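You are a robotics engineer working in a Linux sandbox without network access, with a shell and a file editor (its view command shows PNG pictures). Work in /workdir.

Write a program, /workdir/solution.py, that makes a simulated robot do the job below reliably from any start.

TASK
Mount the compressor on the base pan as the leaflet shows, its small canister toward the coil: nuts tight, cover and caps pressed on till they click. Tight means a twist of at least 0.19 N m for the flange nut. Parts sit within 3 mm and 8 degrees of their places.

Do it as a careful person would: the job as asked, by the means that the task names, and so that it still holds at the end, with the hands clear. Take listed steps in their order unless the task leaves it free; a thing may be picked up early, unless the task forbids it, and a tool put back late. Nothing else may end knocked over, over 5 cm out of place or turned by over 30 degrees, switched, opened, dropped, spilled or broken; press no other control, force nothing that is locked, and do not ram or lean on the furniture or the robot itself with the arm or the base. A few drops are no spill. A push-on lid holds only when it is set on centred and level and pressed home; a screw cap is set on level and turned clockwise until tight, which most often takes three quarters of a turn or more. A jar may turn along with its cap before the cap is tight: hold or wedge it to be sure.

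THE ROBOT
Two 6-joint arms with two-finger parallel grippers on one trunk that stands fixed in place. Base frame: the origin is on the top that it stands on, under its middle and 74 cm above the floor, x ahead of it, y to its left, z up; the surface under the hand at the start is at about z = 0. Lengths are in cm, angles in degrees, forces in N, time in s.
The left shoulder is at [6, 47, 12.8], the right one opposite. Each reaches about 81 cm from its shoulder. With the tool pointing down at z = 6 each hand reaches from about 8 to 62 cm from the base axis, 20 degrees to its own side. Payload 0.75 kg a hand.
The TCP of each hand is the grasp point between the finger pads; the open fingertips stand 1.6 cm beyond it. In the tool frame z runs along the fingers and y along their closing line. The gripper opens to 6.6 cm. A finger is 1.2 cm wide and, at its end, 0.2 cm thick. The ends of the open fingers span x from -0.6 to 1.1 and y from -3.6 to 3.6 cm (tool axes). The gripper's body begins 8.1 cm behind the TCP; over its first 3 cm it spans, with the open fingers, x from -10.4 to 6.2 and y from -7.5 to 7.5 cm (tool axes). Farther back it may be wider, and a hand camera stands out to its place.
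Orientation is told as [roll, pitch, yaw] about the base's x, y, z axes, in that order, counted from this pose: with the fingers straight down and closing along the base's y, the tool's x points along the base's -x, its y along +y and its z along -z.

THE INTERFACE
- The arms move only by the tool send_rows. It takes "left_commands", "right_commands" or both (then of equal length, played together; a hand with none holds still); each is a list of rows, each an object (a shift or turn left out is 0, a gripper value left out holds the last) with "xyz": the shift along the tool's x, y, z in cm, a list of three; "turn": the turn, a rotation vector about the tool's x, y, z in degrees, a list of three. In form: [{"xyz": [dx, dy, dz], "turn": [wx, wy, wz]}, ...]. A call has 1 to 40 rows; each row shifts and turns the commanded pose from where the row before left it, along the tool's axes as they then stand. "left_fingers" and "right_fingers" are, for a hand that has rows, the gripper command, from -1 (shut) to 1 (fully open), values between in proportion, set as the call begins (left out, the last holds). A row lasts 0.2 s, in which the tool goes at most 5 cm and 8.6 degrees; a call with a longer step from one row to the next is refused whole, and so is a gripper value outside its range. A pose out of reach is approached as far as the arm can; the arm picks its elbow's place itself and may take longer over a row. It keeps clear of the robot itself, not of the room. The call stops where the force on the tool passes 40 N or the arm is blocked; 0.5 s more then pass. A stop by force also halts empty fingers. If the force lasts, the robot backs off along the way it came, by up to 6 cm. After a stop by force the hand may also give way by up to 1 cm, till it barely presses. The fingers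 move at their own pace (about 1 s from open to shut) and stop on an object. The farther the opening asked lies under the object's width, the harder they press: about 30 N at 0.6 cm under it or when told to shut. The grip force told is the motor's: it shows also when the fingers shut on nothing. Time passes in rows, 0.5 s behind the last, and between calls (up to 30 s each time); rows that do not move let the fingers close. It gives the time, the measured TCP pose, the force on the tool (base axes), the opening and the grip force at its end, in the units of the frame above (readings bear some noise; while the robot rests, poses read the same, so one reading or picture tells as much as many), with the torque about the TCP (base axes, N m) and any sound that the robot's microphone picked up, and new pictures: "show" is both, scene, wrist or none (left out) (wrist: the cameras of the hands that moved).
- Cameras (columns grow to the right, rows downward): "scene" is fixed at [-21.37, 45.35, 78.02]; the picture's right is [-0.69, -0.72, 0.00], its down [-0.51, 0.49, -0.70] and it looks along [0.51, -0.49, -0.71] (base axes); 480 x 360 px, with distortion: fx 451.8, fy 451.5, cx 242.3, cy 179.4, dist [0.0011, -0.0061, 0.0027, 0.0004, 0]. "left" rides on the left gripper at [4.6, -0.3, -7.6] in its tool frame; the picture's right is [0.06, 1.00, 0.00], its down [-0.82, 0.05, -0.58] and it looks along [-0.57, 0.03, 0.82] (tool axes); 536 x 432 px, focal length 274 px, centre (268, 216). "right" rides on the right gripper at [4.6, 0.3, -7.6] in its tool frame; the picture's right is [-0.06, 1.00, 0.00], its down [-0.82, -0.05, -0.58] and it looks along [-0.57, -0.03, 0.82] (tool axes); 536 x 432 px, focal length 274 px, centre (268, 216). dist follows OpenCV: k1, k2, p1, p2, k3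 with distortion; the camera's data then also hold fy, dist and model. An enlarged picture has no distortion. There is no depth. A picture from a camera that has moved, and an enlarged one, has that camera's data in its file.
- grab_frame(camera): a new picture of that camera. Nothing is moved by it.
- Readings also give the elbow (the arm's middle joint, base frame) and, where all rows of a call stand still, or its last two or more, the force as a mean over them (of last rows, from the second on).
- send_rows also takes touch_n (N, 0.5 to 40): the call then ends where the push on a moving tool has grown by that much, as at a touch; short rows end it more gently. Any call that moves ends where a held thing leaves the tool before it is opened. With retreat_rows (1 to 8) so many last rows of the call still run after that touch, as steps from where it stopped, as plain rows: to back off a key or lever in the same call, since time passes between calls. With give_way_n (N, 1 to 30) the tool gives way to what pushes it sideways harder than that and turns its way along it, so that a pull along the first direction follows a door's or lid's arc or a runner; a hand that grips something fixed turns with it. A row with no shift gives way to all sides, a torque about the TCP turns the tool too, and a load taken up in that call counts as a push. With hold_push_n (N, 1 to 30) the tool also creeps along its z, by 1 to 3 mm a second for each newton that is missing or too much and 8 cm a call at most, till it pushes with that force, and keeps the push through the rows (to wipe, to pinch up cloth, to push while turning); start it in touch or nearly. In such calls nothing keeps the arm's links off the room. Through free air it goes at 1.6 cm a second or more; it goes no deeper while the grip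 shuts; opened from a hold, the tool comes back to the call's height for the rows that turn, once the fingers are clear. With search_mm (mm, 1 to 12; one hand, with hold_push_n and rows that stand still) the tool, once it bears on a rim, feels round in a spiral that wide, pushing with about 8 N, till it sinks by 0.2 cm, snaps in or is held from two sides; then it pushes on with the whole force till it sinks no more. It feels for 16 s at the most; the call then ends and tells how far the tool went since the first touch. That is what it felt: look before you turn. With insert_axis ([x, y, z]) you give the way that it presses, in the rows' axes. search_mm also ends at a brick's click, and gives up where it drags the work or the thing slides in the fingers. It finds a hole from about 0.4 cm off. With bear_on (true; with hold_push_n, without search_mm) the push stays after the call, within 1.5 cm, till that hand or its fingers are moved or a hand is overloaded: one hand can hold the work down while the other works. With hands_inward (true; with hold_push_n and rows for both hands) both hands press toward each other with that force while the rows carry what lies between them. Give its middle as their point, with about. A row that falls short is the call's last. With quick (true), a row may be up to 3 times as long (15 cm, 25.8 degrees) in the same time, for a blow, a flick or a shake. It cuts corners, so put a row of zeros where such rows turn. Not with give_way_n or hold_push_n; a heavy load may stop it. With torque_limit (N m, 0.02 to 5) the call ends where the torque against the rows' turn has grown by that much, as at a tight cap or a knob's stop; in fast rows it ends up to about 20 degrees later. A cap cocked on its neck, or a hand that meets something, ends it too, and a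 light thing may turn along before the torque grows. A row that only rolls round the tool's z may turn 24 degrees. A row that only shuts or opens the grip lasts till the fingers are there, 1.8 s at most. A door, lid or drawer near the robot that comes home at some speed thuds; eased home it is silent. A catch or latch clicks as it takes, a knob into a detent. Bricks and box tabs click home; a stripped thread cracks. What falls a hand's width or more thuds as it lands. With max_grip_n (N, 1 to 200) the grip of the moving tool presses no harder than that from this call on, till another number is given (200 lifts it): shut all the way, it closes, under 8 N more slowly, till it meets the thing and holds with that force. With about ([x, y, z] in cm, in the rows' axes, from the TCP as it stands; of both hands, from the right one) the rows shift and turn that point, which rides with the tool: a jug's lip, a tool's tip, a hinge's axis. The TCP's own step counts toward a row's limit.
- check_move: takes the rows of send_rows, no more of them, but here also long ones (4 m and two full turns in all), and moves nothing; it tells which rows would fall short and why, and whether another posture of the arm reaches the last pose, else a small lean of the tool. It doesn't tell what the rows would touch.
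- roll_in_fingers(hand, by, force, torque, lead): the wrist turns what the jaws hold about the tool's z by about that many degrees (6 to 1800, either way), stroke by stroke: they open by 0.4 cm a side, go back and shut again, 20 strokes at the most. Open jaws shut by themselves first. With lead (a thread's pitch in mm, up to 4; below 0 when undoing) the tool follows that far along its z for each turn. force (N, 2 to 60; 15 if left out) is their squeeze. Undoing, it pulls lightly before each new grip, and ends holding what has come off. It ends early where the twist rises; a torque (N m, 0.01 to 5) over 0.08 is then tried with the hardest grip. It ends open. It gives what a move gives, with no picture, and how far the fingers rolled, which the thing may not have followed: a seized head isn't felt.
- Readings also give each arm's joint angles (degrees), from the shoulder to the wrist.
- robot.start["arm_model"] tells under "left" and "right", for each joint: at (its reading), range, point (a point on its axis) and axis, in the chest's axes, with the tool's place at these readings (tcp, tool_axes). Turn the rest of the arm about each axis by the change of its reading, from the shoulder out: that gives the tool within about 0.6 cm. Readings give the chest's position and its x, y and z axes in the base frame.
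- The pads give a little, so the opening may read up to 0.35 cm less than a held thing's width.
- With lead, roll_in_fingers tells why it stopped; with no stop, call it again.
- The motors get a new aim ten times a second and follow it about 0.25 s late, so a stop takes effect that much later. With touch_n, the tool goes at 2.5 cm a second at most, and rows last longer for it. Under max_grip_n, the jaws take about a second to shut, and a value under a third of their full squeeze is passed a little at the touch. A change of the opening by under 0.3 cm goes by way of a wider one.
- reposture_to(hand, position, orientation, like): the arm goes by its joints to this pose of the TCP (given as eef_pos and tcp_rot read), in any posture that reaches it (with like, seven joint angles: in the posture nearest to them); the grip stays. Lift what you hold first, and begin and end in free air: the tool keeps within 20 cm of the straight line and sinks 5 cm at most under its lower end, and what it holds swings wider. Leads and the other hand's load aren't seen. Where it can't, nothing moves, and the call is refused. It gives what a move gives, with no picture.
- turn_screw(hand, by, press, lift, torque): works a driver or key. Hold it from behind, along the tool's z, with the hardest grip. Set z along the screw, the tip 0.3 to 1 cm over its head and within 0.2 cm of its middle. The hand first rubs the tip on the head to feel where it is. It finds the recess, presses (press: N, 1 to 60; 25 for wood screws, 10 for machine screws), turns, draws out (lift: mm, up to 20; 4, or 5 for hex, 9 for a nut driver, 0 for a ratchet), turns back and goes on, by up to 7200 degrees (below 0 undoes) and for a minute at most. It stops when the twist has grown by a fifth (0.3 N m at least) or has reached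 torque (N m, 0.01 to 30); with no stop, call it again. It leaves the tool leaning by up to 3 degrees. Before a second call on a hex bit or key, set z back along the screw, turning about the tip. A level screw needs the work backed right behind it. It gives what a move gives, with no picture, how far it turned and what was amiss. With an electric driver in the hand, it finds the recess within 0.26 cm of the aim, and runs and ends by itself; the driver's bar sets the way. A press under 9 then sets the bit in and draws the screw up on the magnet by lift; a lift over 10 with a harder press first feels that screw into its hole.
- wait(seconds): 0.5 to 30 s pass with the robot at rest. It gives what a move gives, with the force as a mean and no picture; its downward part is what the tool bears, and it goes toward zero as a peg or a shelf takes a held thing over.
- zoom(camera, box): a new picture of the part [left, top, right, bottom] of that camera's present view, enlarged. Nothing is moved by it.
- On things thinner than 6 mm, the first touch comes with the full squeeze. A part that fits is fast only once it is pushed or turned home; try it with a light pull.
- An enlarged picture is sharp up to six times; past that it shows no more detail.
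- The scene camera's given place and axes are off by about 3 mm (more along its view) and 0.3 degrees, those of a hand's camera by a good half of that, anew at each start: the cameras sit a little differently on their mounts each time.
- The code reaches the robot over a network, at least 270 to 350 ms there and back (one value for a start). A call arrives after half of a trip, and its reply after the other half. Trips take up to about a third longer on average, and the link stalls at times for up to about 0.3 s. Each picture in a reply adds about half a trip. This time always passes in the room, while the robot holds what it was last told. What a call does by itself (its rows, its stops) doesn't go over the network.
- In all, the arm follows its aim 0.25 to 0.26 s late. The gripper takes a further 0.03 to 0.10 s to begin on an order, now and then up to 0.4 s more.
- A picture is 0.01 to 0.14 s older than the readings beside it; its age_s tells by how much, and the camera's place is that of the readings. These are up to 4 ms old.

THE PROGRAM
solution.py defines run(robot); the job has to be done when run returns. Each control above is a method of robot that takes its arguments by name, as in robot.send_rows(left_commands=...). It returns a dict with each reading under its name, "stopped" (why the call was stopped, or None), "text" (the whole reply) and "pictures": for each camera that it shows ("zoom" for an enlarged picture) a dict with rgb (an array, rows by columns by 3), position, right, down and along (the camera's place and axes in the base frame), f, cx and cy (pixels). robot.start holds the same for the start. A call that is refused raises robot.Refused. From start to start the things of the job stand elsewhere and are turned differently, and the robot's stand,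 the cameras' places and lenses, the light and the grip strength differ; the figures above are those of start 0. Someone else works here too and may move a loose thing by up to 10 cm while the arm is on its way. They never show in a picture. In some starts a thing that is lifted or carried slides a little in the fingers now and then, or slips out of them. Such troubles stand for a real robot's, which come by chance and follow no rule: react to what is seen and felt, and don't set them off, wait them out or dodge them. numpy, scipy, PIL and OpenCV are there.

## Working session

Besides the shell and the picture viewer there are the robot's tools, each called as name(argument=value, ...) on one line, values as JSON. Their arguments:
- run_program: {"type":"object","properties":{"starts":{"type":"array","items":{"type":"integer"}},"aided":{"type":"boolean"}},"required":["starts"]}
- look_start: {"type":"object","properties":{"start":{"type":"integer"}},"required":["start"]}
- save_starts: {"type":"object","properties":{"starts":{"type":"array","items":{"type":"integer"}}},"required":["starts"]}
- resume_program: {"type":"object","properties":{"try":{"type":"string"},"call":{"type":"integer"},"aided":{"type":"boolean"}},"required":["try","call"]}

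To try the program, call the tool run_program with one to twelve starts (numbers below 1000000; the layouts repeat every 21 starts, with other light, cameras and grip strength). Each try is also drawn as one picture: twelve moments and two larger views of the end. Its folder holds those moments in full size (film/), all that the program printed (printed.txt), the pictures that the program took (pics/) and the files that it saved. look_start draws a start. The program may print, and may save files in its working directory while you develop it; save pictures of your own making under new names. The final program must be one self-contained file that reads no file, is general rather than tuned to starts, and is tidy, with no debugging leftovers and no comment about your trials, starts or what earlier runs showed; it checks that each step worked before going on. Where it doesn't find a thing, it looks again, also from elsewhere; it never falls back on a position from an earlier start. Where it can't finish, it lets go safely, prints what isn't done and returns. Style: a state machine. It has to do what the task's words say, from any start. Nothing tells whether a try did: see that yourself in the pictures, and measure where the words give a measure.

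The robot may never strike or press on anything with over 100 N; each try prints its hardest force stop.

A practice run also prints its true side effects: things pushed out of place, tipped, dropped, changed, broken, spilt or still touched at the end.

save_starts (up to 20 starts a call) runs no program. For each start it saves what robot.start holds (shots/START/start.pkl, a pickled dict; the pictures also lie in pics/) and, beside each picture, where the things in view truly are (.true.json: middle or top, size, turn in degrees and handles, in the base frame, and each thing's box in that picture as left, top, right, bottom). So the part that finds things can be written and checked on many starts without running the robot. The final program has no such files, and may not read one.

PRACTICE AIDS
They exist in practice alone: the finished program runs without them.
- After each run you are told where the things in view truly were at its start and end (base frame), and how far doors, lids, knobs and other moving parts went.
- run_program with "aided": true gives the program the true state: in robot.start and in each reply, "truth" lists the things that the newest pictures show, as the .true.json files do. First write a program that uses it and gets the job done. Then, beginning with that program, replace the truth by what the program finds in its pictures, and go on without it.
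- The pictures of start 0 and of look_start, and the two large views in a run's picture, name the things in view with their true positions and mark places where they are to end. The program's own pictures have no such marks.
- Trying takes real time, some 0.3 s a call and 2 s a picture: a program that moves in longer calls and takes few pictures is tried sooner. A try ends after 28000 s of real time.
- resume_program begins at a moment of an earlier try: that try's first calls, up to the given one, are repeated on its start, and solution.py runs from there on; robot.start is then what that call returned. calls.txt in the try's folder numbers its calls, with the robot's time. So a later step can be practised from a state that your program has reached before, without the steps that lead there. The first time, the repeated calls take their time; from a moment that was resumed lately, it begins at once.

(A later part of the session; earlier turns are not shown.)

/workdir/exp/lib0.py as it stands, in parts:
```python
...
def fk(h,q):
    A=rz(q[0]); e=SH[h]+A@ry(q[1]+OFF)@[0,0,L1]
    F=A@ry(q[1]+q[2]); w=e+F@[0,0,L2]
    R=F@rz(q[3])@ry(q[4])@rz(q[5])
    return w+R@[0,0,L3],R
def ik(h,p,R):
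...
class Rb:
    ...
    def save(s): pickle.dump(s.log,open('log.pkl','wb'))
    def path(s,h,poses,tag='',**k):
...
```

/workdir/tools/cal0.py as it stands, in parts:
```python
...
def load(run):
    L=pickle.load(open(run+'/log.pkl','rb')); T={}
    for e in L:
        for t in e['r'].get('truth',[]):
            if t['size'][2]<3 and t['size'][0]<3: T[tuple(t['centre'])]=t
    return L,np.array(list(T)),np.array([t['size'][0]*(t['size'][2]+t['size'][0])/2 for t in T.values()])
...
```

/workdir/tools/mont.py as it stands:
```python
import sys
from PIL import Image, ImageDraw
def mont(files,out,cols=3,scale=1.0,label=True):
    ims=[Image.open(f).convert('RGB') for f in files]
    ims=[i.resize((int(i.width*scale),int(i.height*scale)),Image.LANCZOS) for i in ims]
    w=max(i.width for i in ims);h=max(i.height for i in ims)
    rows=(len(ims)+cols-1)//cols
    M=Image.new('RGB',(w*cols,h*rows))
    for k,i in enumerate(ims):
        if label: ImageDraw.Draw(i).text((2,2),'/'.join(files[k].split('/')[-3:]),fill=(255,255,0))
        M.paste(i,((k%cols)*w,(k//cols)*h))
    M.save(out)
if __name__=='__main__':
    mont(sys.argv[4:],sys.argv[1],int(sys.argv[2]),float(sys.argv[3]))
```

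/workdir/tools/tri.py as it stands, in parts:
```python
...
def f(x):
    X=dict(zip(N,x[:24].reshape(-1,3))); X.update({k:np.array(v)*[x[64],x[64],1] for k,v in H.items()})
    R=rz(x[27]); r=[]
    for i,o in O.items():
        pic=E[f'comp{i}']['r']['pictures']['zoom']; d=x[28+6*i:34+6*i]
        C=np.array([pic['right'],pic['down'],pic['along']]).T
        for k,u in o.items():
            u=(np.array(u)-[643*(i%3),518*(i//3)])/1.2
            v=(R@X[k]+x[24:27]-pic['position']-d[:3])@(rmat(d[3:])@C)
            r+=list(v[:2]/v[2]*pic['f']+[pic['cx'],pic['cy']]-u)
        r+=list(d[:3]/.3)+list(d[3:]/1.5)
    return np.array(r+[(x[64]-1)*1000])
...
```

```bash
cd /workdir; cat > src/a_geometry.py <<'E'
"""Mounts a compressor on its base pan with two soft-jointed arms.

Lengths are in cm and angles in degrees, unless a name says otherwise. A pose is a 4 x 4 matrix.
The arms' readings are off by millimetres and degrees, so the program calibrates both arms from
its own pictures and measures each part and each seat from close by before it acts on them.
"""
import itertools
from dataclasses import dataclass, field

import cv2
import numpy as np
from scipy import ndimage
from scipy.spatial import ConvexHull

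HANDS = ("left", "right")
UP = np.array([0.0, 0.0, 1.0])


# ---------------------------------------------------------------- poses

def rotation(vector):
    return cv2.Rodrigues(np.radians(np.asarray(vector, float)))[0]


def rotation_vector(matrix):
    skew = np.array([matrix[2, 1] - matrix[1, 2], matrix[0, 2] - matrix[2, 0], matrix[1, 0] - matrix[0, 1]]) / 2
    sine, cosine = np.linalg.norm(skew), (np.trace(matrix[:3, :3]) - 1) / 2
    if cosine < -0.9:
        return np.degrees(cv2.Rodrigues(np.array(matrix[:3, :3]))[0].ravel())
    return skew * np.degrees(np.arctan2(sine, cosine) / max(sine, 1e-15))


def frame(place=(0, 0, 0), axes=np.eye(3)):
    pose = np.eye(4)
    pose[:3, :3], pose[:3, 3] = axes[:3, :3], place
    return pose


def shift(x=0.0, y=0.0, z=0.0):
    return frame((x, y, z))


def turn(x=0.0, y=0.0, z=0.0):
    return frame(axes=rotation((x, y, z)))


def inverse(pose):
    return frame(-pose[:3, 3] @ pose[:3, :3], pose[:3, :3].T)


def apply(pose, points):
    return np.asarray(points, float) @ pose[:3, :3].T + pose[:3, 3]


def small_pose(step):
    """The pose for a step of three shifts and a rotation vector."""
    return frame(step[:3], rotation(step[3:]))


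def step_of(pose):
    return np.r_[pose[:3, 3], rotation_vector(pose)]


def wrap(angle, period=360.0):
    return (angle + period / 2) % period - period / 2


def bearing(vector):
    return np.degrees(np.arctan2(vector[1], vector[0]))


def yaw_of(pose):
    return bearing(pose[:3, 0])


def tilt_of(pose):
    return np.degrees(np.arccos(np.clip(pose[2, 2], -1, 1)))


def upright(place, yaw=0.0):
    return frame(place, rotation((0, 0, yaw)))


def apart(a, b):
    """The distance between two places as seen from above."""
    return float(np.hypot(a[0] - b[0], a[1] - b[1]))


def circle(radius, z=0.0, x=0.0, y=0.0, count=20):
    angles = np.arange(count) * 2 * np.pi / count
    return np.c_[x + radius * np.cos(angles), y + radius * np.sin(angles), np.full(count, z)]


def rectangle(x0, x1, y0, y1, z):
    return np.array([[x0, y0, z], [x1, y0, z], [x1, y1, z], [x0, y1, z]], float)


def cylinder(radius, z0, z1, x=0.0, y=0.0, count=16):
    return np.r_[circle(radius, z0, x, y, count), circle(radius, z1, x, y, count)]


def box(x0, x1, y0, y1, z0, z1):
    return np.r_[rectangle(x0, x1, y0, y1, z0), rectangle(x0, x1, y0, y1, z1)]


class Solid:
    """A convex body, given by its corners."""

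    def __init__(self, corners):
        self.corners = np.asarray(corners, float)
        self.planes = np.unique(ConvexHull(self.corners).equations.round(6), axis=0)

    def distance(self, points):
        """A lower bound of each point's distance; it is below zero inside."""
        return (points @ self.planes[:, :3].T + self.planes[:, 3]).max(axis=-1)

    def hides(self, points, eye):
        start = points @ self.planes[:, :3].T + self.planes[:, 3] + 0.02
        slope = (eye - points) @ self.planes[:, :3].T
        crossing = -start / np.where(slope == 0, 1e-12, slope)
        enter = np.where(slope < 0, crossing, 0).max(axis=1)
        leave = np.where(slope >= 0, crossing, 1).min(axis=1)
        return enter < leave


E
cat > src/b_fit.py <<'E'
# ---------------------------------------------------------------- fitting shapes to pictures

class Shape:
    """The edges by which a thing shows in a picture, and the solids that it is made of."""

    def __init__(self, spacing=0.1):
        self.spacing = spacing
        self.points, self.tangents = np.zeros((0, 3)), np.zeros((0, 3))
        self.barrels, self.solids = [], []

    def add(self, points, tangents):
        self.points, self.tangents = np.r_[self.points, points], np.r_[self.tangents, tangents]
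        return self

    def ring(self, radius, z, x=0.0, y=0.0):
        count = max(16, int(2 * np.pi * radius / self.spacing))
        return self.add(circle(radius, z, x, y, count), np.cross(UP, circle(1.0, count=count)))

    def line(self, start, end):
        start, way = np.array(start, float), np.subtract(end, start)
        length = np.linalg.norm(way)
        count = max(3, int(length / self.spacing))
        return self.add(start + np.outer((np.arange(count) + 1) / (count + 1), way), np.tile(way / length, (count, 1)))

    def loop(self, corners):
        for start, end in zip(corners, np.roll(corners, 1, axis=0)):
            self.line(start, end)
        return self

    def barrel(self, radius, z0, z1, x=0.0, y=0.0):
        """An upright cylinder that shows by its two sides."""
        self.barrels.append((radius, z0, z1, x, y))
        return self.solid(cylinder(radius, z0, z1, x, y))

    def solid(self, corners):
        self.solids.append(Solid(corners))
        return self

    def edges(self, eye):
        """The points and tangents of the edges that are seen from a place."""
        points, tangents = [self.points], [self.tangents]
        for radius, z0, z1, x, y in self.barrels:
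            heights = np.linspace(z0, z1, max(3, int((z1 - z0) / self.spacing / 2)) + 2)[1:-1]
            distance = apart(eye, (x, y))
            for side in (-1, 1) if distance > radius + 0.12 * abs(eye[2] - z1) else ():
                angle = np.arctan2(eye[1] - y, eye[0] - x) + side * np.arccos(radius / distance)
                points.append([x + radius * np.cos(angle), y + radius * np.sin(angle), 0] + np.outer(heights, UP))
                tangents.append(np.tile(UP, (len(heights), 1)))
        points, tangents = np.concatenate(points), np.concatenate(tangents)
        seen = np.ones(len(points), bool)
        for solid in self.solids:
            seen &= ~solid.hides(points, eye)
        return points[seen], tangents[seen]


class View:
    """A picture, with a mask of the parts of it that nothing known stands in front of."""

    def __init__(self, picture, camera, reading=None):
        self.rgb = np.asarray(picture["rgb"], np.float32)
        self.smooth = cv2.GaussianBlur(self.rgb, (0, 0), 0.8)
        self.f, self.centre = picture["f"], np.array([picture["cx"], picture["cy"]]) - 0.5
        self.camera, self.reading = camera, reading
        self.clear = np.zeros(self.rgb.shape[:2], np.uint8)
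        self.clear[2:-2, 2:-2] = 1

    def project(self, points):
        return self.centre + self.f * points[..., :2] / np.maximum(points[..., 2:], 0.3)

    def rays(self, pixels):
        flat = (np.asarray(pixels, float) - self.centre) / self.f
        return np.concatenate([flat, np.ones_like(flat[..., :1])], axis=-1)

    def outline(self, corners):
        mask = np.zeros_like(self.clear)
        if corners[:, 2].max() > 1:
            cv2.fillConvexPoly(mask, cv2.convexHull(self.project(corners).round().astype(np.int32)), 1)
        return mask

    def hide(self, corners):
        self.clear &= 1 - self.outline(corners)

    def at(self, image, pixels):
        index = np.rint(pixels).astype(int)
        return image[index[..., 1].clip(0, image.shape[0] - 1), index[..., 0].clip(0, image.shape[1] - 1)]

    def trace(self, shape, pose):
        """A shape's edges at a pose in the camera's frame: points, pixels and normals."""
        points, tangents = shape.edges(inverse(pose)[:3, 3])
        placed = apply(pose, points)
        pixels = self.project(placed)
        along = self.project(apply(pose, points + 0.01 * tangents)) - pixels
        normals = along[:, ::-1] * (1, -1) / (np.linalg.norm(along, axis=1, keepdims=True) + 1e-12)
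        ahead = placed[:, 2] > 1
        return points[ahead], pixels[ahead], normals[ahead]

    def edge_maps(self, cell):
        """How much each pixel looks like an edge, for each of twelve directions."""
        blur = max(0.8, cell / 2)
        image = cv2.GaussianBlur(self.rgb, (0, 0), blur)
        gx, gy = (cv2.Sobel(image, cv2.CV_32F, *axis) * (blur + 0.5) / 8 for axis in ((1, 0), (0, 1)))
        xx, xy, yy = ((a * b).sum(axis=2) for a, b in ((gx, gx), (gx, gy), (gy, gy)))
        maps = []
        for angle in np.arange(12) * np.pi / 12:
            c, s = np.float32(np.cos(angle)), np.float32(np.sin(angle))
            share = (c * c * xx + 2 * c * s * xy + s * s * yy) / (xx + yy + 1e-3)
            maps.append(np.where(self.clear, share ** 4 * (xx + yy) / (xx + yy + 60), np.float32(0.25)))
        return np.array(maps)

    def search(self, shape, poses, reach, keep=1):
        """Slides each pose across the picture by up to reach; gives the best matches."""
        span = reach * self.f / max(poses[0][2, 3], 3)
        cell = max(1.0, span / 18)
        steps = np.arange(-np.ceil(span / cell), np.ceil(span / cell) + 1) * cell
        offsets = np.stack(np.meshgrid(steps, steps), axis=-1).reshape(-1, 2)
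        maps, found = self.edge_maps(cell), []
        for pose in poses:
            points, pixels, normals = self.trace(shape, pose)
            if len(points) < 8:
                continue
            some = slice(None, None, 1 + len(points) // 200)
            layer = np.rint(np.arctan2(normals[some, 1], normals[some, 0]) * 12 / np.pi).astype(int) % 12
            index = np.rint(pixels[some] + offsets[:, None]).astype(int)
            scores = maps[layer, index[..., 1].clip(0, maps.shape[1] - 1), index[..., 0].clip(0, maps.shape[2] - 1)]
            scores = scores.mean(axis=1) - 0.03 * (offsets ** 2).sum(axis=1) / span ** 2
            depth = apply(pose, points)[:, 2].mean()
            found.append((scores.max(), shift(*offsets[scores.argmax()] * depth / self.f) @ pose))
        return [pose for _, pose in sorted(found, key=lambda match: -match[0])[:keep]]

    def nearest_edges(self, pixels, normals, reach):
        """How far along its normal each pixel lies from an edge, and how clear that edge is."""
        steps = np.arange(-reach - 2, reach + 3)
        along = normals[:, ::-1] * (1, -1)
        profile = 0
        for side in (-1.5, 0, 1.5):
            grid = (pixels + side * along)[:, None] + steps[:, None] * normals[:, None]
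            profile = profile + cv2.remap(self.smooth, grid.astype(np.float32), None, cv2.INTER_LINEAR,
                                          borderMode=cv2.BORDER_REPLICATE) / 3
        slope = np.linalg.norm(profile[:, 2:] - profile[:, :-2], axis=2) / 2
        before, here, after = slope[:, :-2], slope[:, 1:-1], slope[:, 2:]
        merit = (here >= before) * (here > after) * np.sqrt(here) * np.exp(-(steps[2:-2] / reach) ** 2)
        best = np.arange(len(pixels)), merit.argmax(axis=1)
        bend = np.minimum(before[best] - 2 * here[best] + after[best], -1e-6)
        offsets = steps[2:-2][best[1]] + np.clip((before[best] - after[best]) / (2 * bend), -0.5, 0.5)
        return offsets, (merit[best] > 0) * here[best] ** 2 / (here[best] ** 2 + 9)

    def refine(self, shape, pose, expected, spread):
        """Draws a pose onto the picture's edges, while a spread holds it to the expected one."""
        firmness = np.diag(1 / np.square(np.asarray(spread, float)))
        scale = self.f / max(apply(pose, shape.points.mean(axis=0))[2], 3)
        noise = max(0.5, 0.009 * scale)
        for width in (10, 7, 5, 4, 3, 3, 3):
            reach = int(np.ceil(width * noise))
            points, pixels, normals = self.trace(shape, pose)
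            shown = self.at(self.clear, pixels) > 0
            if shown.sum() < 8:
                return Fit(self, pose)
            points, pixels, normals = points[shown], pixels[shown], normals[shown]
            offsets, clarity = self.nearest_edges(pixels, normals, reach)
            placed = apply(pose, points)
            pull = np.c_[normals, -(normals * placed[:, :2]).sum(axis=1) / placed[:, 2]] * self.f / placed[:, 2:]
            pull = pull @ pose[:3, :3]
            slopes = np.c_[pull, np.radians(np.cross(points, pull))]
            strain = firmness @ step_of(inverse(pose) @ expected)
            worth = min(1.0, 30 / len(points), shape.spacing * scale / 3) / noise ** 2
            step = np.zeros(6)
            for _ in range(5):
                weights = worth * clarity / (1 + ((offsets - slopes @ step) / (0.35 * width * noise)) ** 2) ** 2
                normal, right = slopes.T @ (weights[:, None] * slopes), slopes.T @ (weights * offsets)
                step = np.linalg.solve(normal + firmness, right + strain)
            pose = pose @ small_pose(step)
        quality = np.mean(clarity * (np.abs(offsets - slopes @ step) < 2 * noise))
        return Fit(self, pose, quality, shown.mean(), normal, right - normal @ step)

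    def fit(self, shape, poses, reach, spread, keep=1):
        """The best fit of a shape near any of some poses in the camera's frame."""
        fits = [self.refine(shape, pose, frame(poses[0][:3, 3], pose), spread)
                for pose in self.search(shape, poses, reach, keep)]
        return max(fits, key=lambda fit: fit.quality * np.sqrt(fit.shown), default=Fit(self, poses[0]))


@dataclass
class Fit:
    """A shape's pose in a camera's frame, with the normal equations that the edges give for it."""
    view: View
    pose: np.ndarray
    quality: float = 0.0
    shown: float = 0.0
    normal: np.ndarray = None
    right: np.ndarray = None


E
cat > tools/dev.py <<'E'
import sys,glob,pickle
for f in sorted(glob.glob('/workdir/src/[a-y]_*.py')): exec(compile(open(f).read(),f,'exec'))
np.set_printoptions(suppress=True,precision=3,linewidth=170)
from PIL import Image
def campose(pic):
    U,_,V=np.linalg.svd(np.array([pic['right'],pic['down'],pic['along']]).T)
    return frame(pic['position'],U@V)
def draw(view,items,scale=1,text=None):
    im=np.ascontiguousarray(view.rgb.clip(0,255).astype(np.uint8)); im[view.clear==0]=im[view.clear==0]//2+np.array([0,0,60],np.uint8)
    im=cv2.resize(im,None,fx=scale,fy=scale,interpolation=cv2.INTER_CUBIC)
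    for k,(s,p) in enumerate(items):
        for u in view.trace(s,p)[1]:
            x,y=np.floor((u+.5)*scale).astype(int)
            if 0<=x<im.shape[1] and 0<=y<im.shape[0]: im[y:y+2,x:x+2]=[(255,255,0),(255,0,255),(0,255,255)][k%3]
    if text: cv2.putText(im,text,(3,14),0,.45,(255,255,0),1,cv2.LINE_AA)
    return im
def sheet(ims,cols,out='/workdir/tmp/m.png'):
    h=max(i.shape[0] for i in ims);w=max(i.shape[1] for i in ims)
    M=np.zeros((h*((len(ims)+cols-1)//cols),w*cols,3),np.uint8)
    for k,i in enumerate(ims): M[h*(k//cols):h*(k//cols)+i.shape[0],w*(k%cols):w*(k%cols)+i.shape[1]]=i
    Image.fromarray(M).save(out)
def onplane(pic,u,z):
    C=campose(pic); d=C[:3,:3]@np.array([(u[0]-pic['cx'])/pic['f'],(u[1]-pic['cy'])/pic['f'],1]); return C[:3,3]+d*(z-C[2,3])/d[2]
E
python3 - <<'E'
exec(open('/workdir/tools/dev.py').read())
import json
pic=json.load(open('runs/002_start0/pics/006_zoom.json'))
for n,u,zs in [('corner top near',(340,541),[1.2,1.5]),('corner bot near',(340,561),[0]),('top left',(59,292),[1.2,1.5]),('top right',(711,260),[1.2,1.5]),('s1 top',(293,295),[2.8,3.2]),('s1 bot',(296,333),[.3]),('s2 top',(451,188),[2.8,3.2]),('s2 bot',(452,226),[.3]),('s3 top',(503,345),[2.8,3.2]),('s3 bot',(503,381),[.3]),('coil a',(92,186),[7.8]),('coil b',(128,211),[7.8]),('coil c',(433,17),[7.8]),('coil bot',(142,313),[.3]),('coil bot2',(438,122),[.3]),('tube',(82,240),[5.5])]:
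    print(n,[onplane(pic,np.array(u)/1.6,z) for z in zs])
pic=json.load(open('runs/002_start0/pics/008_zoom.json'))
for n,u,zs in [('strip',(218,1083),[.8]),('strip',(262,1113),[.8]),('strip',(375,967),[.8]),('strip',(419,994),[.8]),('pin',(267,1072),[1.4]),('pin',(321,1032),[1.4]),('pin',(373,994),[1.4]),('standL',(305,873),[.6]),('standR',(393,880),[.6]),('tubeL',(337,820),[5.5]),('tubeR',(382,823),[5.5]),('hbot',(374,745),[10,11]),('htop',(387,647),[17.9])]:
    print(n,[onplane(pic,(np.array(u)-[0,572])/1.6,z) for z in zs])
E
```

```text
corner top near [array([21.826, 11.543,  1.2  ]), array([21.657, 11.675,  1.5  ])]
corner bot near [array([21.712, 11.711,  0.   ])]
top left [array([41.918, 11.708,  1.2  ]), array([41.671, 11.839,  1.5  ])]
top right [array([ 21.77 , -12.342,   1.2  ]), array([ 21.601, -12.117,   1.5  ])]
s1 top [array([32.888,  4.627,  2.8  ]), array([32.6  ,  4.844,  3.2  ])]
s1 bot [array([32.752,  4.745,  0.3  ])]
s2 top [array([32.886, -5.538,  2.8  ]), array([32.597, -5.267,  3.2  ])]
s2 bot [array([32.725, -5.436,  0.3  ])]
s3 top [array([23.917, -0.312,  2.8  ]), array([23.676, -0.069,  3.2  ])]
s3 bot [array([23.853, -0.291,  0.3  ])]
coil a [array([40.739,  9.627,  7.8  ])]
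coil b [array([38.327,  9.411,  7.8  ])]
coil c [array([38.558, -9.719,  7.8  ])]
coil bot [array([38.812,  9.248,  0.3  ])]
coil bot2 [array([ 38.675, -10.072,   0.3  ])]
tube [array([40.263, 10.906,  5.5  ])]
strip [array([ 26.149, -17.672,   0.8  ])]
strip [array([ 22.706, -17.661,   0.8  ])]
strip [array([ 26.224, -32.715,   0.8  ])]
strip [array([ 22.725, -32.672,   0.8  ])]
pin [array([ 24.386, -19.98 ,   1.4  ])]
pin [array([ 24.385, -24.996,   1.4  ])]
pin [array([ 24.355, -30.005,   1.4  ])]
standL [array([ 35.595, -37.121,   0.6  ])]
standR [array([ 31.034, -40.798,   0.6  ])]
tubeL [array([ 34.107, -37.691,   5.5  ])]
tubeR [array([ 31.879, -39.551,   5.5  ])]
hbot [array([ 34.081, -40.49 ,  10.   ]), array([ 33.266, -39.228,  11.   ])]
htop [array([ 33.553, -39.282,  17.9  ])]
```

```bash
cd /workdir; python3 - <<'E'
exec(open('/workdir/tools/dev.py').read())
sys.path.insert(0,'exp'); import lib0
L=pickle.load(open('runs/005_start5/log.pkl','rb')); E={e['tag']:e for e in L}
def un(tag,u,ax,val):
    e=E[tag]; pic=e['r']['pictures']['zoom']; T=frame(*lib0.pose(e['state'],'left'))
    C=inverse(T)@campose(pic); d=C[:3,:3]@np.array([(u[0]-pic['cx'])/pic['f'],(u[1]-pic['cy'])/pic['f'],1]); return (C[:3,3]+d*(val-C[ax,3])/d[ax]).round(2)
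print([E[f'f{i}']['state']['left_gripper_width'] for i in range(4)],[E[f'own{i}']['state']['left_gripper_width'] for i in range(3)])
for n,u,x in [('tipL in',(1178,692),-.6),('tipL out',(1171,694),-.6),('tipR in',(1257,692),-.6),('tipR out',(1263,691),-.6),('R in root',(1281,420),-3),('R out root',(1366,420),-3),('R out mid',(1355,510),-2.5),('L out root',(1050,420),-3),('L out mid',(1065,510),-2.5),('L in root',(1136,420),-3)]:
    print(n,un('f2',np.array(u)-[960,358],0,x))
for n,u,y in [('wide',(105,455),5),('cam side',(356,460),5),('cam notch',(319,530),5),('t1',(224,714),3.5),('t2',(278,714),3.5),('root',(139,390),5.8),('root2',(312,390),5.8)]:
    print(n,un('f0',np.array(u)-[0,358],1,y))
for n,u,y in [('d405',(35,126),2.5),('d405',(57,165),2.5),('d405',(125,132),2.5),('d405',(100,90),2.5),('cam',(344,181),.9),('cam',(328,200),.9),('cam',(307,186),.9),('rail',(201,193),7.5),('rail',(270,193),7.5),('railtop',(182,167),7.5),('railtop',(292,167),7.5),('body',(258,100),2),('body',(170,100),2)]:
    print(n,un('g0',u,1,y))
for u,x in [((1135,123),.6),((1143,177),-.6),((1533,146),.6),((1519,198),-.6)]: print(un('own2',np.array(u)-[1072,0],2,1.6))
for u,x in [((739,130),.6),((739,186),-.6),((861,139),.6),((854,191),-.6)]: print(un('own1',np.array(u)-[536,0],2,1.6))
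# mean start pictures
ims=[]
for h in HANDS:
    S=[pickle.load(open(f'shots/{s}/start.pkl','rb')) for s in range(20)]
    print([s[h+'_gripper_width'] for s in S])
    M=np.array([step_of(inverse(frame(*lib0.pose(s,h)))@campose(s['pictures'][h])) for s in S]); print(M.mean(0),M.std(0))
    ims.append(cv2.resize(np.mean([s['pictures'][h]['rgb'] for s in S],0).astype(np.uint8),None,fx=1.5,fy=1.5))
sheet(ims,2)
E
python3 tools/mont.py tmp/m2.png 5 .7 shots/{0,1,2,3,4,5,6,7,8,9,10,11,12,13,14,15,16,17,18,19}/pics/000_left.png
```

```text
[6.6, 6.6, 1.98, 0.0] [0.0, 1.99, 6.54]
tipL in [-0.6  -0.6   1.85]
tipL out [-0.6  -0.78  1.9 ]
tipR in [-0.6   1.32  1.91]
tipR out [-0.6   1.47  1.89]
R in root [-3.   1.9 -5.1]
R out root [-3.    3.82 -5.05]
R out mid [-2.5   3.6  -2.91]
L out root [-3.   -3.26 -5.23]
L out mid [-2.5  -3.04 -3.09]
L in root [-3.   -1.34 -5.18]
wide [-2.55  5.   -4.85]
cam side [ 2.87  5.   -4.62]
cam notch [ 2.05  5.   -3.1 ]
t1 [-0.12  3.5   1.49]
t2 [1.13 3.5  1.53]
root [-1.74  5.8  -6.34]
root2 [ 1.9   5.8  -6.27]
d405 [-10.66   2.5  -11.36]
d405 [-9.66  2.5  -9.27]
d405 [ -5.85   2.5  -10.98]
d405 [ -7.05   2.5  -13.19]
cam [ 6.41  0.9  -8.  ]
cam [ 5.48  0.9  -6.93]
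cam [ 4.25  0.9  -7.75]
rail [-1.66  7.5  -8.12]
rail [ 1.79  7.5  -8.06]
railtop [-2.56  7.5  -9.41]
railtop [ 2.9   7.5  -9.32]
body [  1.45   2.   -12.57]
body [ -3.36   2.   -12.63]
[ 0.7  -3.22  1.6 ]
[-0.26 -3.21  1.6 ]
[0.69 3.22 1.6 ]
[-0.28  3.21  1.6 ]
[ 0.72 -0.99  1.6 ]
[-0.29 -0.99  1.6 ]
[0.69 0.99 1.6 ]
[-0.27  0.98  1.6 ]
[6.62, 6.61, 6.61, 6.59, 6.6, 6.6, 6.6, 6.59, 6.6, 6.62, 6.57, 6.59, 6.6, 6.6, 6.58, 6.59, 6.6, 6.61, 6.56, 6.6]
[  4.645  -0.279  -7.679 -28.103 -26.434  83.636] [0.039 0.041 0.016 0.073 0.062 0.06 ]
[6.61, 6.6, 6.6, 6.6, 6.61, 6.6, 6.58, 6.62, 6.62, 6.61, 6.58, 6.61, 6.58, 6.6, 6.61, 6.61, 6.59, 6.64, 6.61, 6.61]
[  4.645   0.286  -7.562 -26.908 -28.515  90.211] [0.056 0.05  0.014 0.058 0.06  0.049]
```

View /workdir/tmp/m2.png

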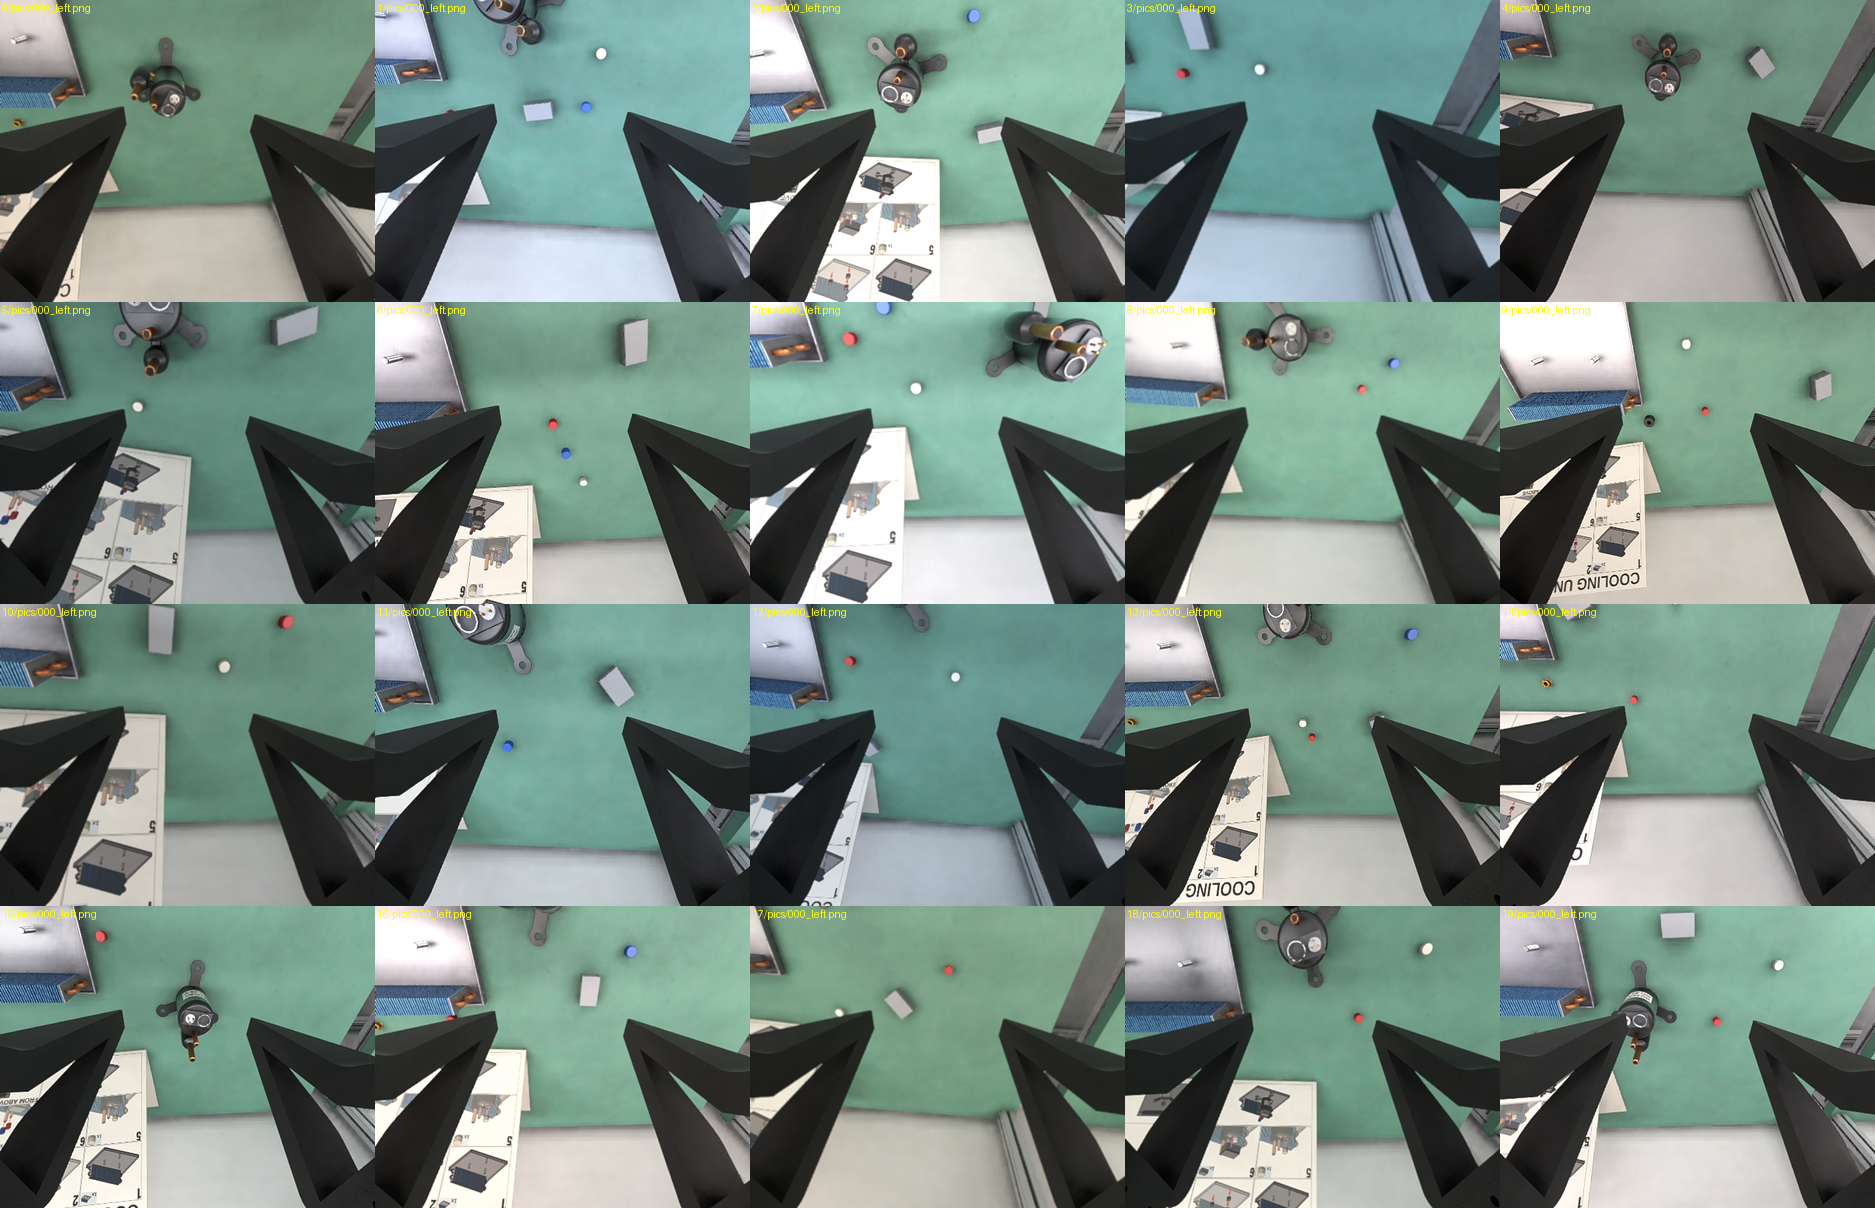

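```bash
cd /workdir; cat > tools/dims.py <<'E'
exec(open('/workdir/tools/dev.py').read())
sys.path.insert(0,'exp'); import lib0
from scipy.spatial import cKDTree
def fitdims(build,d0,obs,spread,iters=5,sig=0.3,width=(6,4,3,3,3,3)):
    # obs: list of [view,pose,expected,extra]
    names=list(d0); d=np.array([d0[k] for k in names],float); dd0=d.copy()
    mk=lambda d,ex:build(**dict(zip(names,d)),**ex)
    for it in range(iters):
        n=len(d)+6*len(obs); H=np.zeros((n,n)); g=np.zeros(n); H[:len(d),:len(d)]=np.eye(len(d))/sig**2; g[:len(d)]=(dd0-d)/sig**2
        cache={}; Q=[]
        for k,(v,pose,exp,ex) in enumerate(obs):
            key=str(ex)
            if key not in cache: cache[key]=[mk(d,ex)]+[mk(d+e*1e-3,ex) for e in np.eye(len(d))]
            S=cache[key]; P,U,N=v.trace(S[0],pose); ok=v.at(v.clear,U)>0; P,U,N=P[ok],U[ok],N[ok]
            noise=max(.5,.009*v.f/apply(pose,P)[:,2].mean())
            off,cl=v.nearest_edges(U,N,int(np.ceil(width[it]*noise)))
            J=np.zeros((len(U),n))
            for j in range(len(d)):
                P2,U2,_=v.trace(S[j+1],pose); dist,i=cKDTree(P2).query(P); J[:,j]=np.where(dist<3e-3,((U2[i]-U)*N).sum(1)/1e-3,0)
            for j in range(6): J[:,len(d)+6*k+j]=((v.project(apply(pose@small_pose(np.eye(6)[j]*1e-3),P))-U)*N).sum(1)/1e-3
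            w=cl/(1+(off/(.35*width[it]*noise))**2)**2/noise**2*.3
            H+=J.T@(w[:,None]*J); g+=J.T@(w*off); s=slice(len(d)+6*k,len(d)+6*k+6); F=np.diag(1/np.array(spread,float)**2)
            H[s,s]+=F; g[s]+=F@step_of(inverse(pose)@exp); Q.append(np.mean(cl*(abs(off)<2*noise)))
        x=np.linalg.solve(H,g); d+=x[:len(d)]
        for k,o in enumerate(obs): o[1]=o[1]@small_pose(x[len(d)+6*k:len(d)+6*k+6])
    sd=np.sqrt(np.diag(np.linalg.inv(H)))[:len(d)]
    print(', '.join(f'{k}={a:.3f}({s:.3f})' for k,a,s in zip(names,d,sd))); print('Q',np.round(Q,2))
    return lambda ex={}:mk(d,ex)
def hidefingers(v,h,w):
    M=inverse(small_pose(MOUNT0[h]))
    for s in(-1,1):
        v.hide(apply(M,np.array([[-.5,-.1,1.9],[.9,-.1,1.9],[.9,.3,1.9],[-3,.5,-4.7],[2.2,2.5,-3],[2.2,.4,-3],[-3,2.7,-4.7]])*[1,s,1]+[0,s*w/2,0]))
        v.hide(apply(M,box(-3,3,.55,2.7,-6,-3.6)*[1,s,1]+[0,s*w/2,0]))
MOUNT0={'left':np.array([4.645,-.279,-7.679,-28.103,-26.434,83.636]),'right':np.array([4.645,.286,-7.562,-26.908,-28.515,90.211])}
E
cat > tmp/t.py <<'E'
exec(open('/workdir/tools/dims.py').read())
def fingers(xa,xb,g,xf,yf,t,xo,yo,w,zt=1.65):
    s=Shape(.08)
    for k in(-1,1):
        P=lambda x,y,z:(x,k*(w/2+g+y),z)
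        s.line(P(xa,0,zt),P(xb,0,zt)).line(P(xa,0,zt),P(xf,yf,-1.5)).line(P(xb,t,zt),P(xo,yo,-1))
    return s
d0=dict(xa=-.3,xb=.7,g=-.02,xf=-1.55,yf=.3,t=.15,xo=1.4,yo=1.35)
obs=[]
for h in HANDS:
  for s in range(20):
    st=pickle.load(open(f'shots/{s}/start.pkl','rb')); v=View(st['pictures'][h],h); M=inverse(small_pose(MOUNT0[h]))
    f=v.fit(fingers(**d0,w=6.6),[M],.4,[.2]*3+[.2]*3); obs.append([v,f.pose,M,dict(w=6.6)])
mk=fitdims(fingers,d0,obs,[.1]*3+[.1]*3,sig=.1)
D=np.array([step_of(inverse(o[2])@o[1]) for o in obs]); print(D[:20].mean(0),D[20:].mean(0),D.std(0))
sheet([draw(o[0],[(mk(o[3]),o[1])],1.5) for o in obs[::11]],2)
L=pickle.load(open('runs/005_start5/log.pkl','rb')); E={e['tag']:e for e in L}
print(D[5])
for t,w in [('own1',1.98),('own2',6.54),('own0',0)]:
    v=View(E[t]['r']['pictures']['zoom'],'left'); M=inverse(small_pose(MOUNT0['left'])); f=v.fit(mk(dict(w=w)),[M],.4,[.2]*3+[.1]*3); print(step_of(inverse(M)@f.pose),f.quality)
E
python3 tmp/t.py
```

```text
xa=-0.200(0.017), xb=0.775(0.025), g=-0.028(0.006), xf=-1.311(0.053), yf=0.303(0.027), t=0.212(0.085), xo=1.359(0.026), yo=1.349(0.091)
Q [0.63 0.64 0.62 0.62 0.82 0.88 0.65 0.5  0.61 0.52 0.63 0.61 0.86 0.85 0.8  0.91 0.5  0.5  0.89 0.82 0.82 0.65 0.88 0.86 0.88 0.69 0.81 0.85 0.83 0.85 0.66 0.82 0.79
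 0.51 0.66 0.89 0.7  0.81 0.85 0.89]
[-0.009  0.009 -0.062 -0.005 -0.003  0.017] [ 0.028  0.041  0.066 -0.016  0.003  0.007] [0.094 0.081 0.137 0.042 0.013 0.073]
[-0.171 -0.019  0.012  0.004  0.013  0.023]
[-0.05  -0.03  -0.272 -0.031  0.016  0.018] 0.8274488
[-0.165 -0.019  0.043  0.025  0.004  0.009] 0.99613374
[-0.185 -0.041 -0.071 -0.005  0.027  0.003] 0.5225912
```

View /workdir/tmp/m.png

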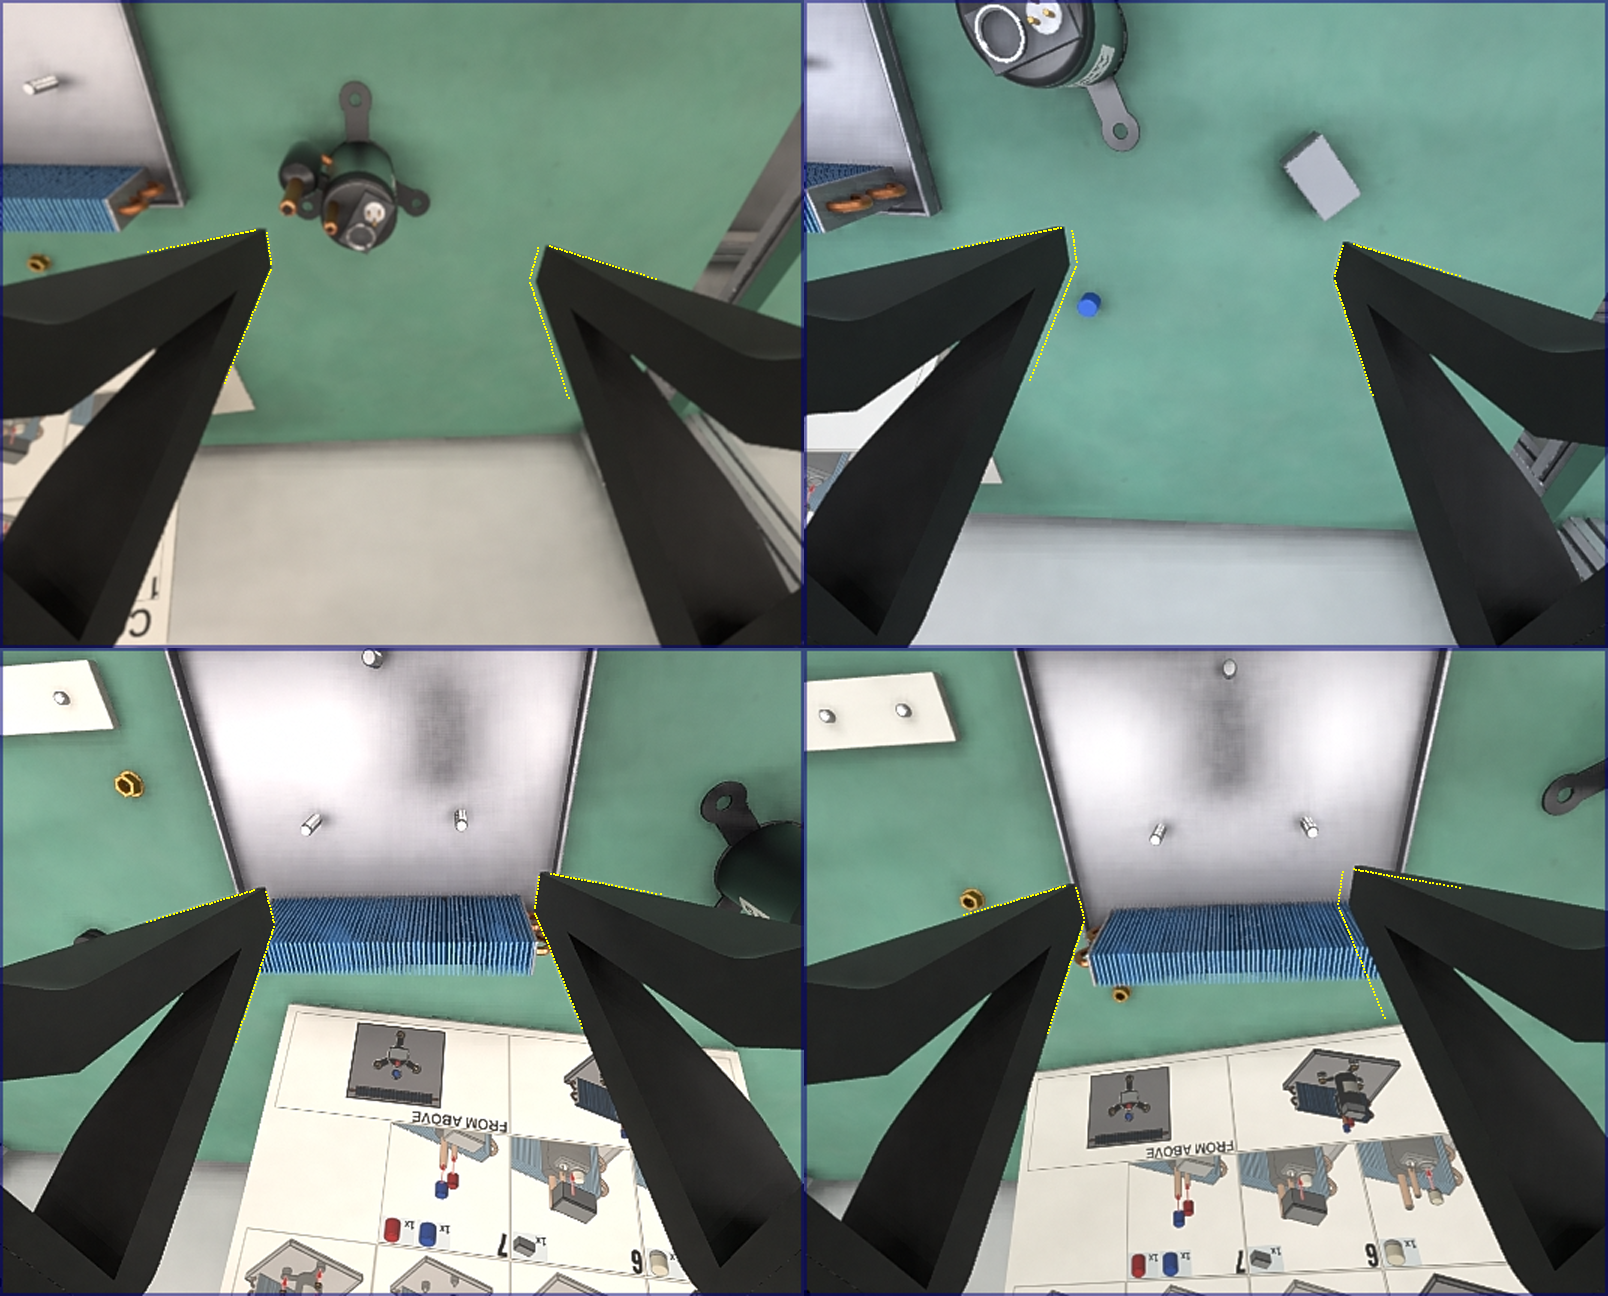

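```bash
cd /workdir; python3 - <<'E'
s=open('tmp/t.py').read()
s=s.replace("[M],.4,[.2]*3+[.2]*3)","[shift(z=z)@M for z in (0,-.2,.2,-.4,.4,-.6,.6)],.4,[.3]*3+[.2]*3,3)").replace("[.1]*3+[.1]*3,sig=.1","[.2]*3+[.1]*3,sig=.1").replace("[M],.4,[.2]*3+[.1]*3)","[shift(z=z)@M for z in (0,-.2,.2,-.4,.4,-.6,.6)],.4,[.3]*3+[.2]*3,3)")
s=s.replace("print(D[5])","print(D[5]); Dc=np.array([step_of(o[1]@inverse(o[2])) for o in obs]); print(Dc.mean(0),Dc.std(0),Dc[:,2].round(2))")
open('tmp/t.py','w').write(s)
E
python3 tmp/t.py
```

```text
xa=-0.226(0.030), xb=0.729(0.033), g=0.021(0.011), xf=-1.274(0.049), yf=0.269(0.023), t=0.328(0.073), xo=1.285(0.033), yo=1.403(0.073)
Q [1.   0.99 1.   1.   0.97 0.99 0.99 0.99 1.   0.99 0.99 1.   0.97 0.99 0.99 0.99 1.   1.   0.97 0.97 1.   0.99 0.97 1.   1.   0.99 0.95 1.   1.   0.99 0.99 0.97 0.96
 0.97 0.52 0.99 0.96 1.   1.   1.  ]
[ 0.03   0.007 -0.126 -0.014  0.     0.044] [ 0.023  0.034  0.138  0.003 -0.    -0.033] [0.12  0.072 0.231 0.04  0.013 0.076]
[-0.214 -0.017  0.178  0.011  0.001  0.017]
[ 0.021 -0.026 -0.011 -0.001  0.002  0.008] [0.069 0.125 0.228 0.014 0.02  0.083] [-0.16 -0.33 -0.24 -0.22 -0.07  0.27 -0.34 -0.26 -0.5  -0.41 -0.09 -0.11  0.07  0.12  0.03  0.   -0.28 -0.24  0.27  0.09 -0.04 -0.23  0.16  0.03  0.25 -0.13  0.46  0.12
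  0.01  0.3   0.    0.1  -0.02 -0.06  0.51  0.26 -0.12 -0.04  0.17  0.23]
[-0.234 -0.018  0.208 -0.068 -0.09   0.05 ] 0.93120235
[-0.209 -0.014  0.194  0.046  0.007  0.052] 0.9962025
[-0.182 -0.022 -0.1   -0.01  -0.168 -0.003] 0.5747791
```

```bash
cd /workdir; cat > tmp/t.py <<'E'
exec(open('/workdir/tools/dims.py').read())
def pan(H,x0,x1,cy,cz,sx,R,sz,t,fl):
    s=Shape(.25)
    s.loop(rectangle(-10,10,-12,12,H)).loop(rectangle(-10,10,-12,12,0))
    s.solid(box(-10,10,-12,12,0,fl))
    for b in [(-10,-10+t,-12,12),(10-t,10,-12,12),(-10,10,-12,-12+t),(-10,10,12-t,12)]: s.solid(box(*b,0,H))
    s.loop(rectangle(x0,x1,-cy,cy,cz)).line((x0,-cy,fl),(x0,cy,fl)).solid(box(x0,x1,-cy,cy,fl,cz))
    for a in(60,180,300):
        x,y=sx+R*np.cos(np.radians(a)),R*np.sin(np.radians(a)); s.ring(.3,sz,x,y).barrel(.39,fl,sz-.2,x,y)
    return s
d0=dict(H=1.4,x0=7,x1=9.4,cy=9.65,cz=7.6,sx=-2,R=5.8,sz=3.1,t=.3,fl=.3)
X={('004_start8','left'):[ 0.71,-0.47,0.31,-0.42,0.14,-0.96,-0.38,-0.19,0.01,-0.18,-0.08,0.69,0.09,0.25,0.19],('004_start8','right'):[-0.17,-0.38,0.01,1.12,-1.45,4.74,-0.53,-0.25,0.12,-0.13,0,-0.11,-0.07,0.11,0.08]}
X['007_start8','left']=X['004_start8','left']
def camest(e,pic,h,x):
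    x=np.array(x); q=lib0.ik(h,*lib0.pose(e['state'],h)); p0,R0=lib0.fk(h,q); p1,R1=lib0.fk(h,q+x[:6]); D=R1@R0.T; C=campose(pic)
    return frame(p1+D@(C[:3,3]-p0)+x[6:9]+R1@x[9:12],D@C[:3,:3]@rotation(x[12:15]))
if __name__=='__main__':
  obs=[]
  for (run,h),x in X.items():
    for e in pickle.load(open(f'runs/{run}/log.pkl','rb')):
        if (e['tag']=='cal' and e['h']==h and run[:3]=='004') or e['tag'][:4]=='stud':
            pic=list(e['r']['pictures'].values())[0]; v=View(pic,h); hidefingers(v,h,6.6)
            P=inverse(camest(e,pic,h,x))@shift(31,0,0)
            if run[:3]=='004': f=v.fit(pan(**d0),[P],.6,[.3]*3+[.5]*3)
            else: f=v.fit(Shape(.05).ring(.3,3.1,.9,5.02).barrel(.39,.3,2.9,.9,5.02),[P],.6,[.1]*3+[.5]*3)
            obs.append([v,f.pose,P,{}])
  mk=fitdims(pan,d0,obs,[.2]*3+[.4]*3)
  print(np.array([step_of(inverse(o[2])@o[1]) for o in obs]).round(2))
  sheet([draw(o[0],[(mk(o[3]),o[1])],1.2) for o in obs[3:-2:6]+obs[-2:]],3)
E
python3 tmp/t.py; cp tmp/t.py tmp/tpan.py
```

```text
H=1.412(0.035), x0=7.013(0.011), x1=9.493(0.013), cy=9.711(0.009), cz=7.553(0.037), sx=-1.977(0.008), R=5.817(0.007), sz=3.171(0.041), t=0.300(0.300), fl=0.569(0.042)
Q [0.91 0.84 0.8  0.89 0.86 0.88 0.81 0.71 0.77 0.89 0.79 0.87 0.89 0.86 0.84 0.72 0.77 0.9  0.9  0.85 0.85 0.74 0.86 0.89 0.77 0.73 0.99 1.  ]
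[[-0.04 -0.05 -0.09  0.2  -0.5   0.04]
 [ 0.15 -0.3  -0.15  0.04 -0.55  0.12]
 [-0.14 -0.24 -0.04  0.27 -0.58  0.14]
 [-0.25 -0.1  -0.04  0.36 -0.33 -0.06]
 [-0.2   0.01 -0.04  0.24 -0.23  0.  ]
 [-0.13 -0.19 -0.1   0.26 -0.37  0.07]
 [-0.29 -0.08 -0.04  0.25 -0.24 -0.05]
 [-0.14 -0.09  0.11  0.69 -0.66  0.19]
 [ 0.07  0.07 -0.13 -0.26 -0.05 -0.23]
 [-0.11  0.08 -0.02  0.27  0.13  0.06]
 [ 0.03 -0.17 -0.05 -0.    0.06  0.01]
 [ 0.   -0.15  0.02  0.03 -0.33 -0.01]
 [-0.22 -0.11  0.02  0.14 -0.3  -0.08]
 [-0.05 -0.07  0.05 -0.14 -0.16  0.11]
 [ 0.1   0.06  0.06 -0.13 -0.26  0.06]
 [ 0.12 -0.05  0.07  0.   -0.08  0.15]
 [ 0.07 -0.19  0.07  0.22 -0.13  0.21]
 [-0.09 -0.19  0.13 -0.02 -0.07  0.04]
 [ 0.1  -0.01 -0.06  0.33 -0.35  0.1 ]
 [ 0.09  0.13  0.09  0.08  0.02 -0.07]
 [-0.1   0.07  0.08 -0.52 -0.3  -0.09]
 [-0.09 -0.02 -0.08  0.18 -0.71  0.04]
 [-0.16 -0.14  0.13 -0.19 -0.47 -0.  ]
 [-0.08  0.12 -0.21  0.05 -0.7   0.09]
 [-0.01  0.22  0.16 -0.07  0.25  0.23]
 [ 0.03 -0.1   0.09 -0.29 -0.11  0.21]
 [-0.05 -0.19  0.21  0.17 -0.15  0.01]
 [-0.17 -0.15  0.18  0.05 -0.18  0.05]]
```

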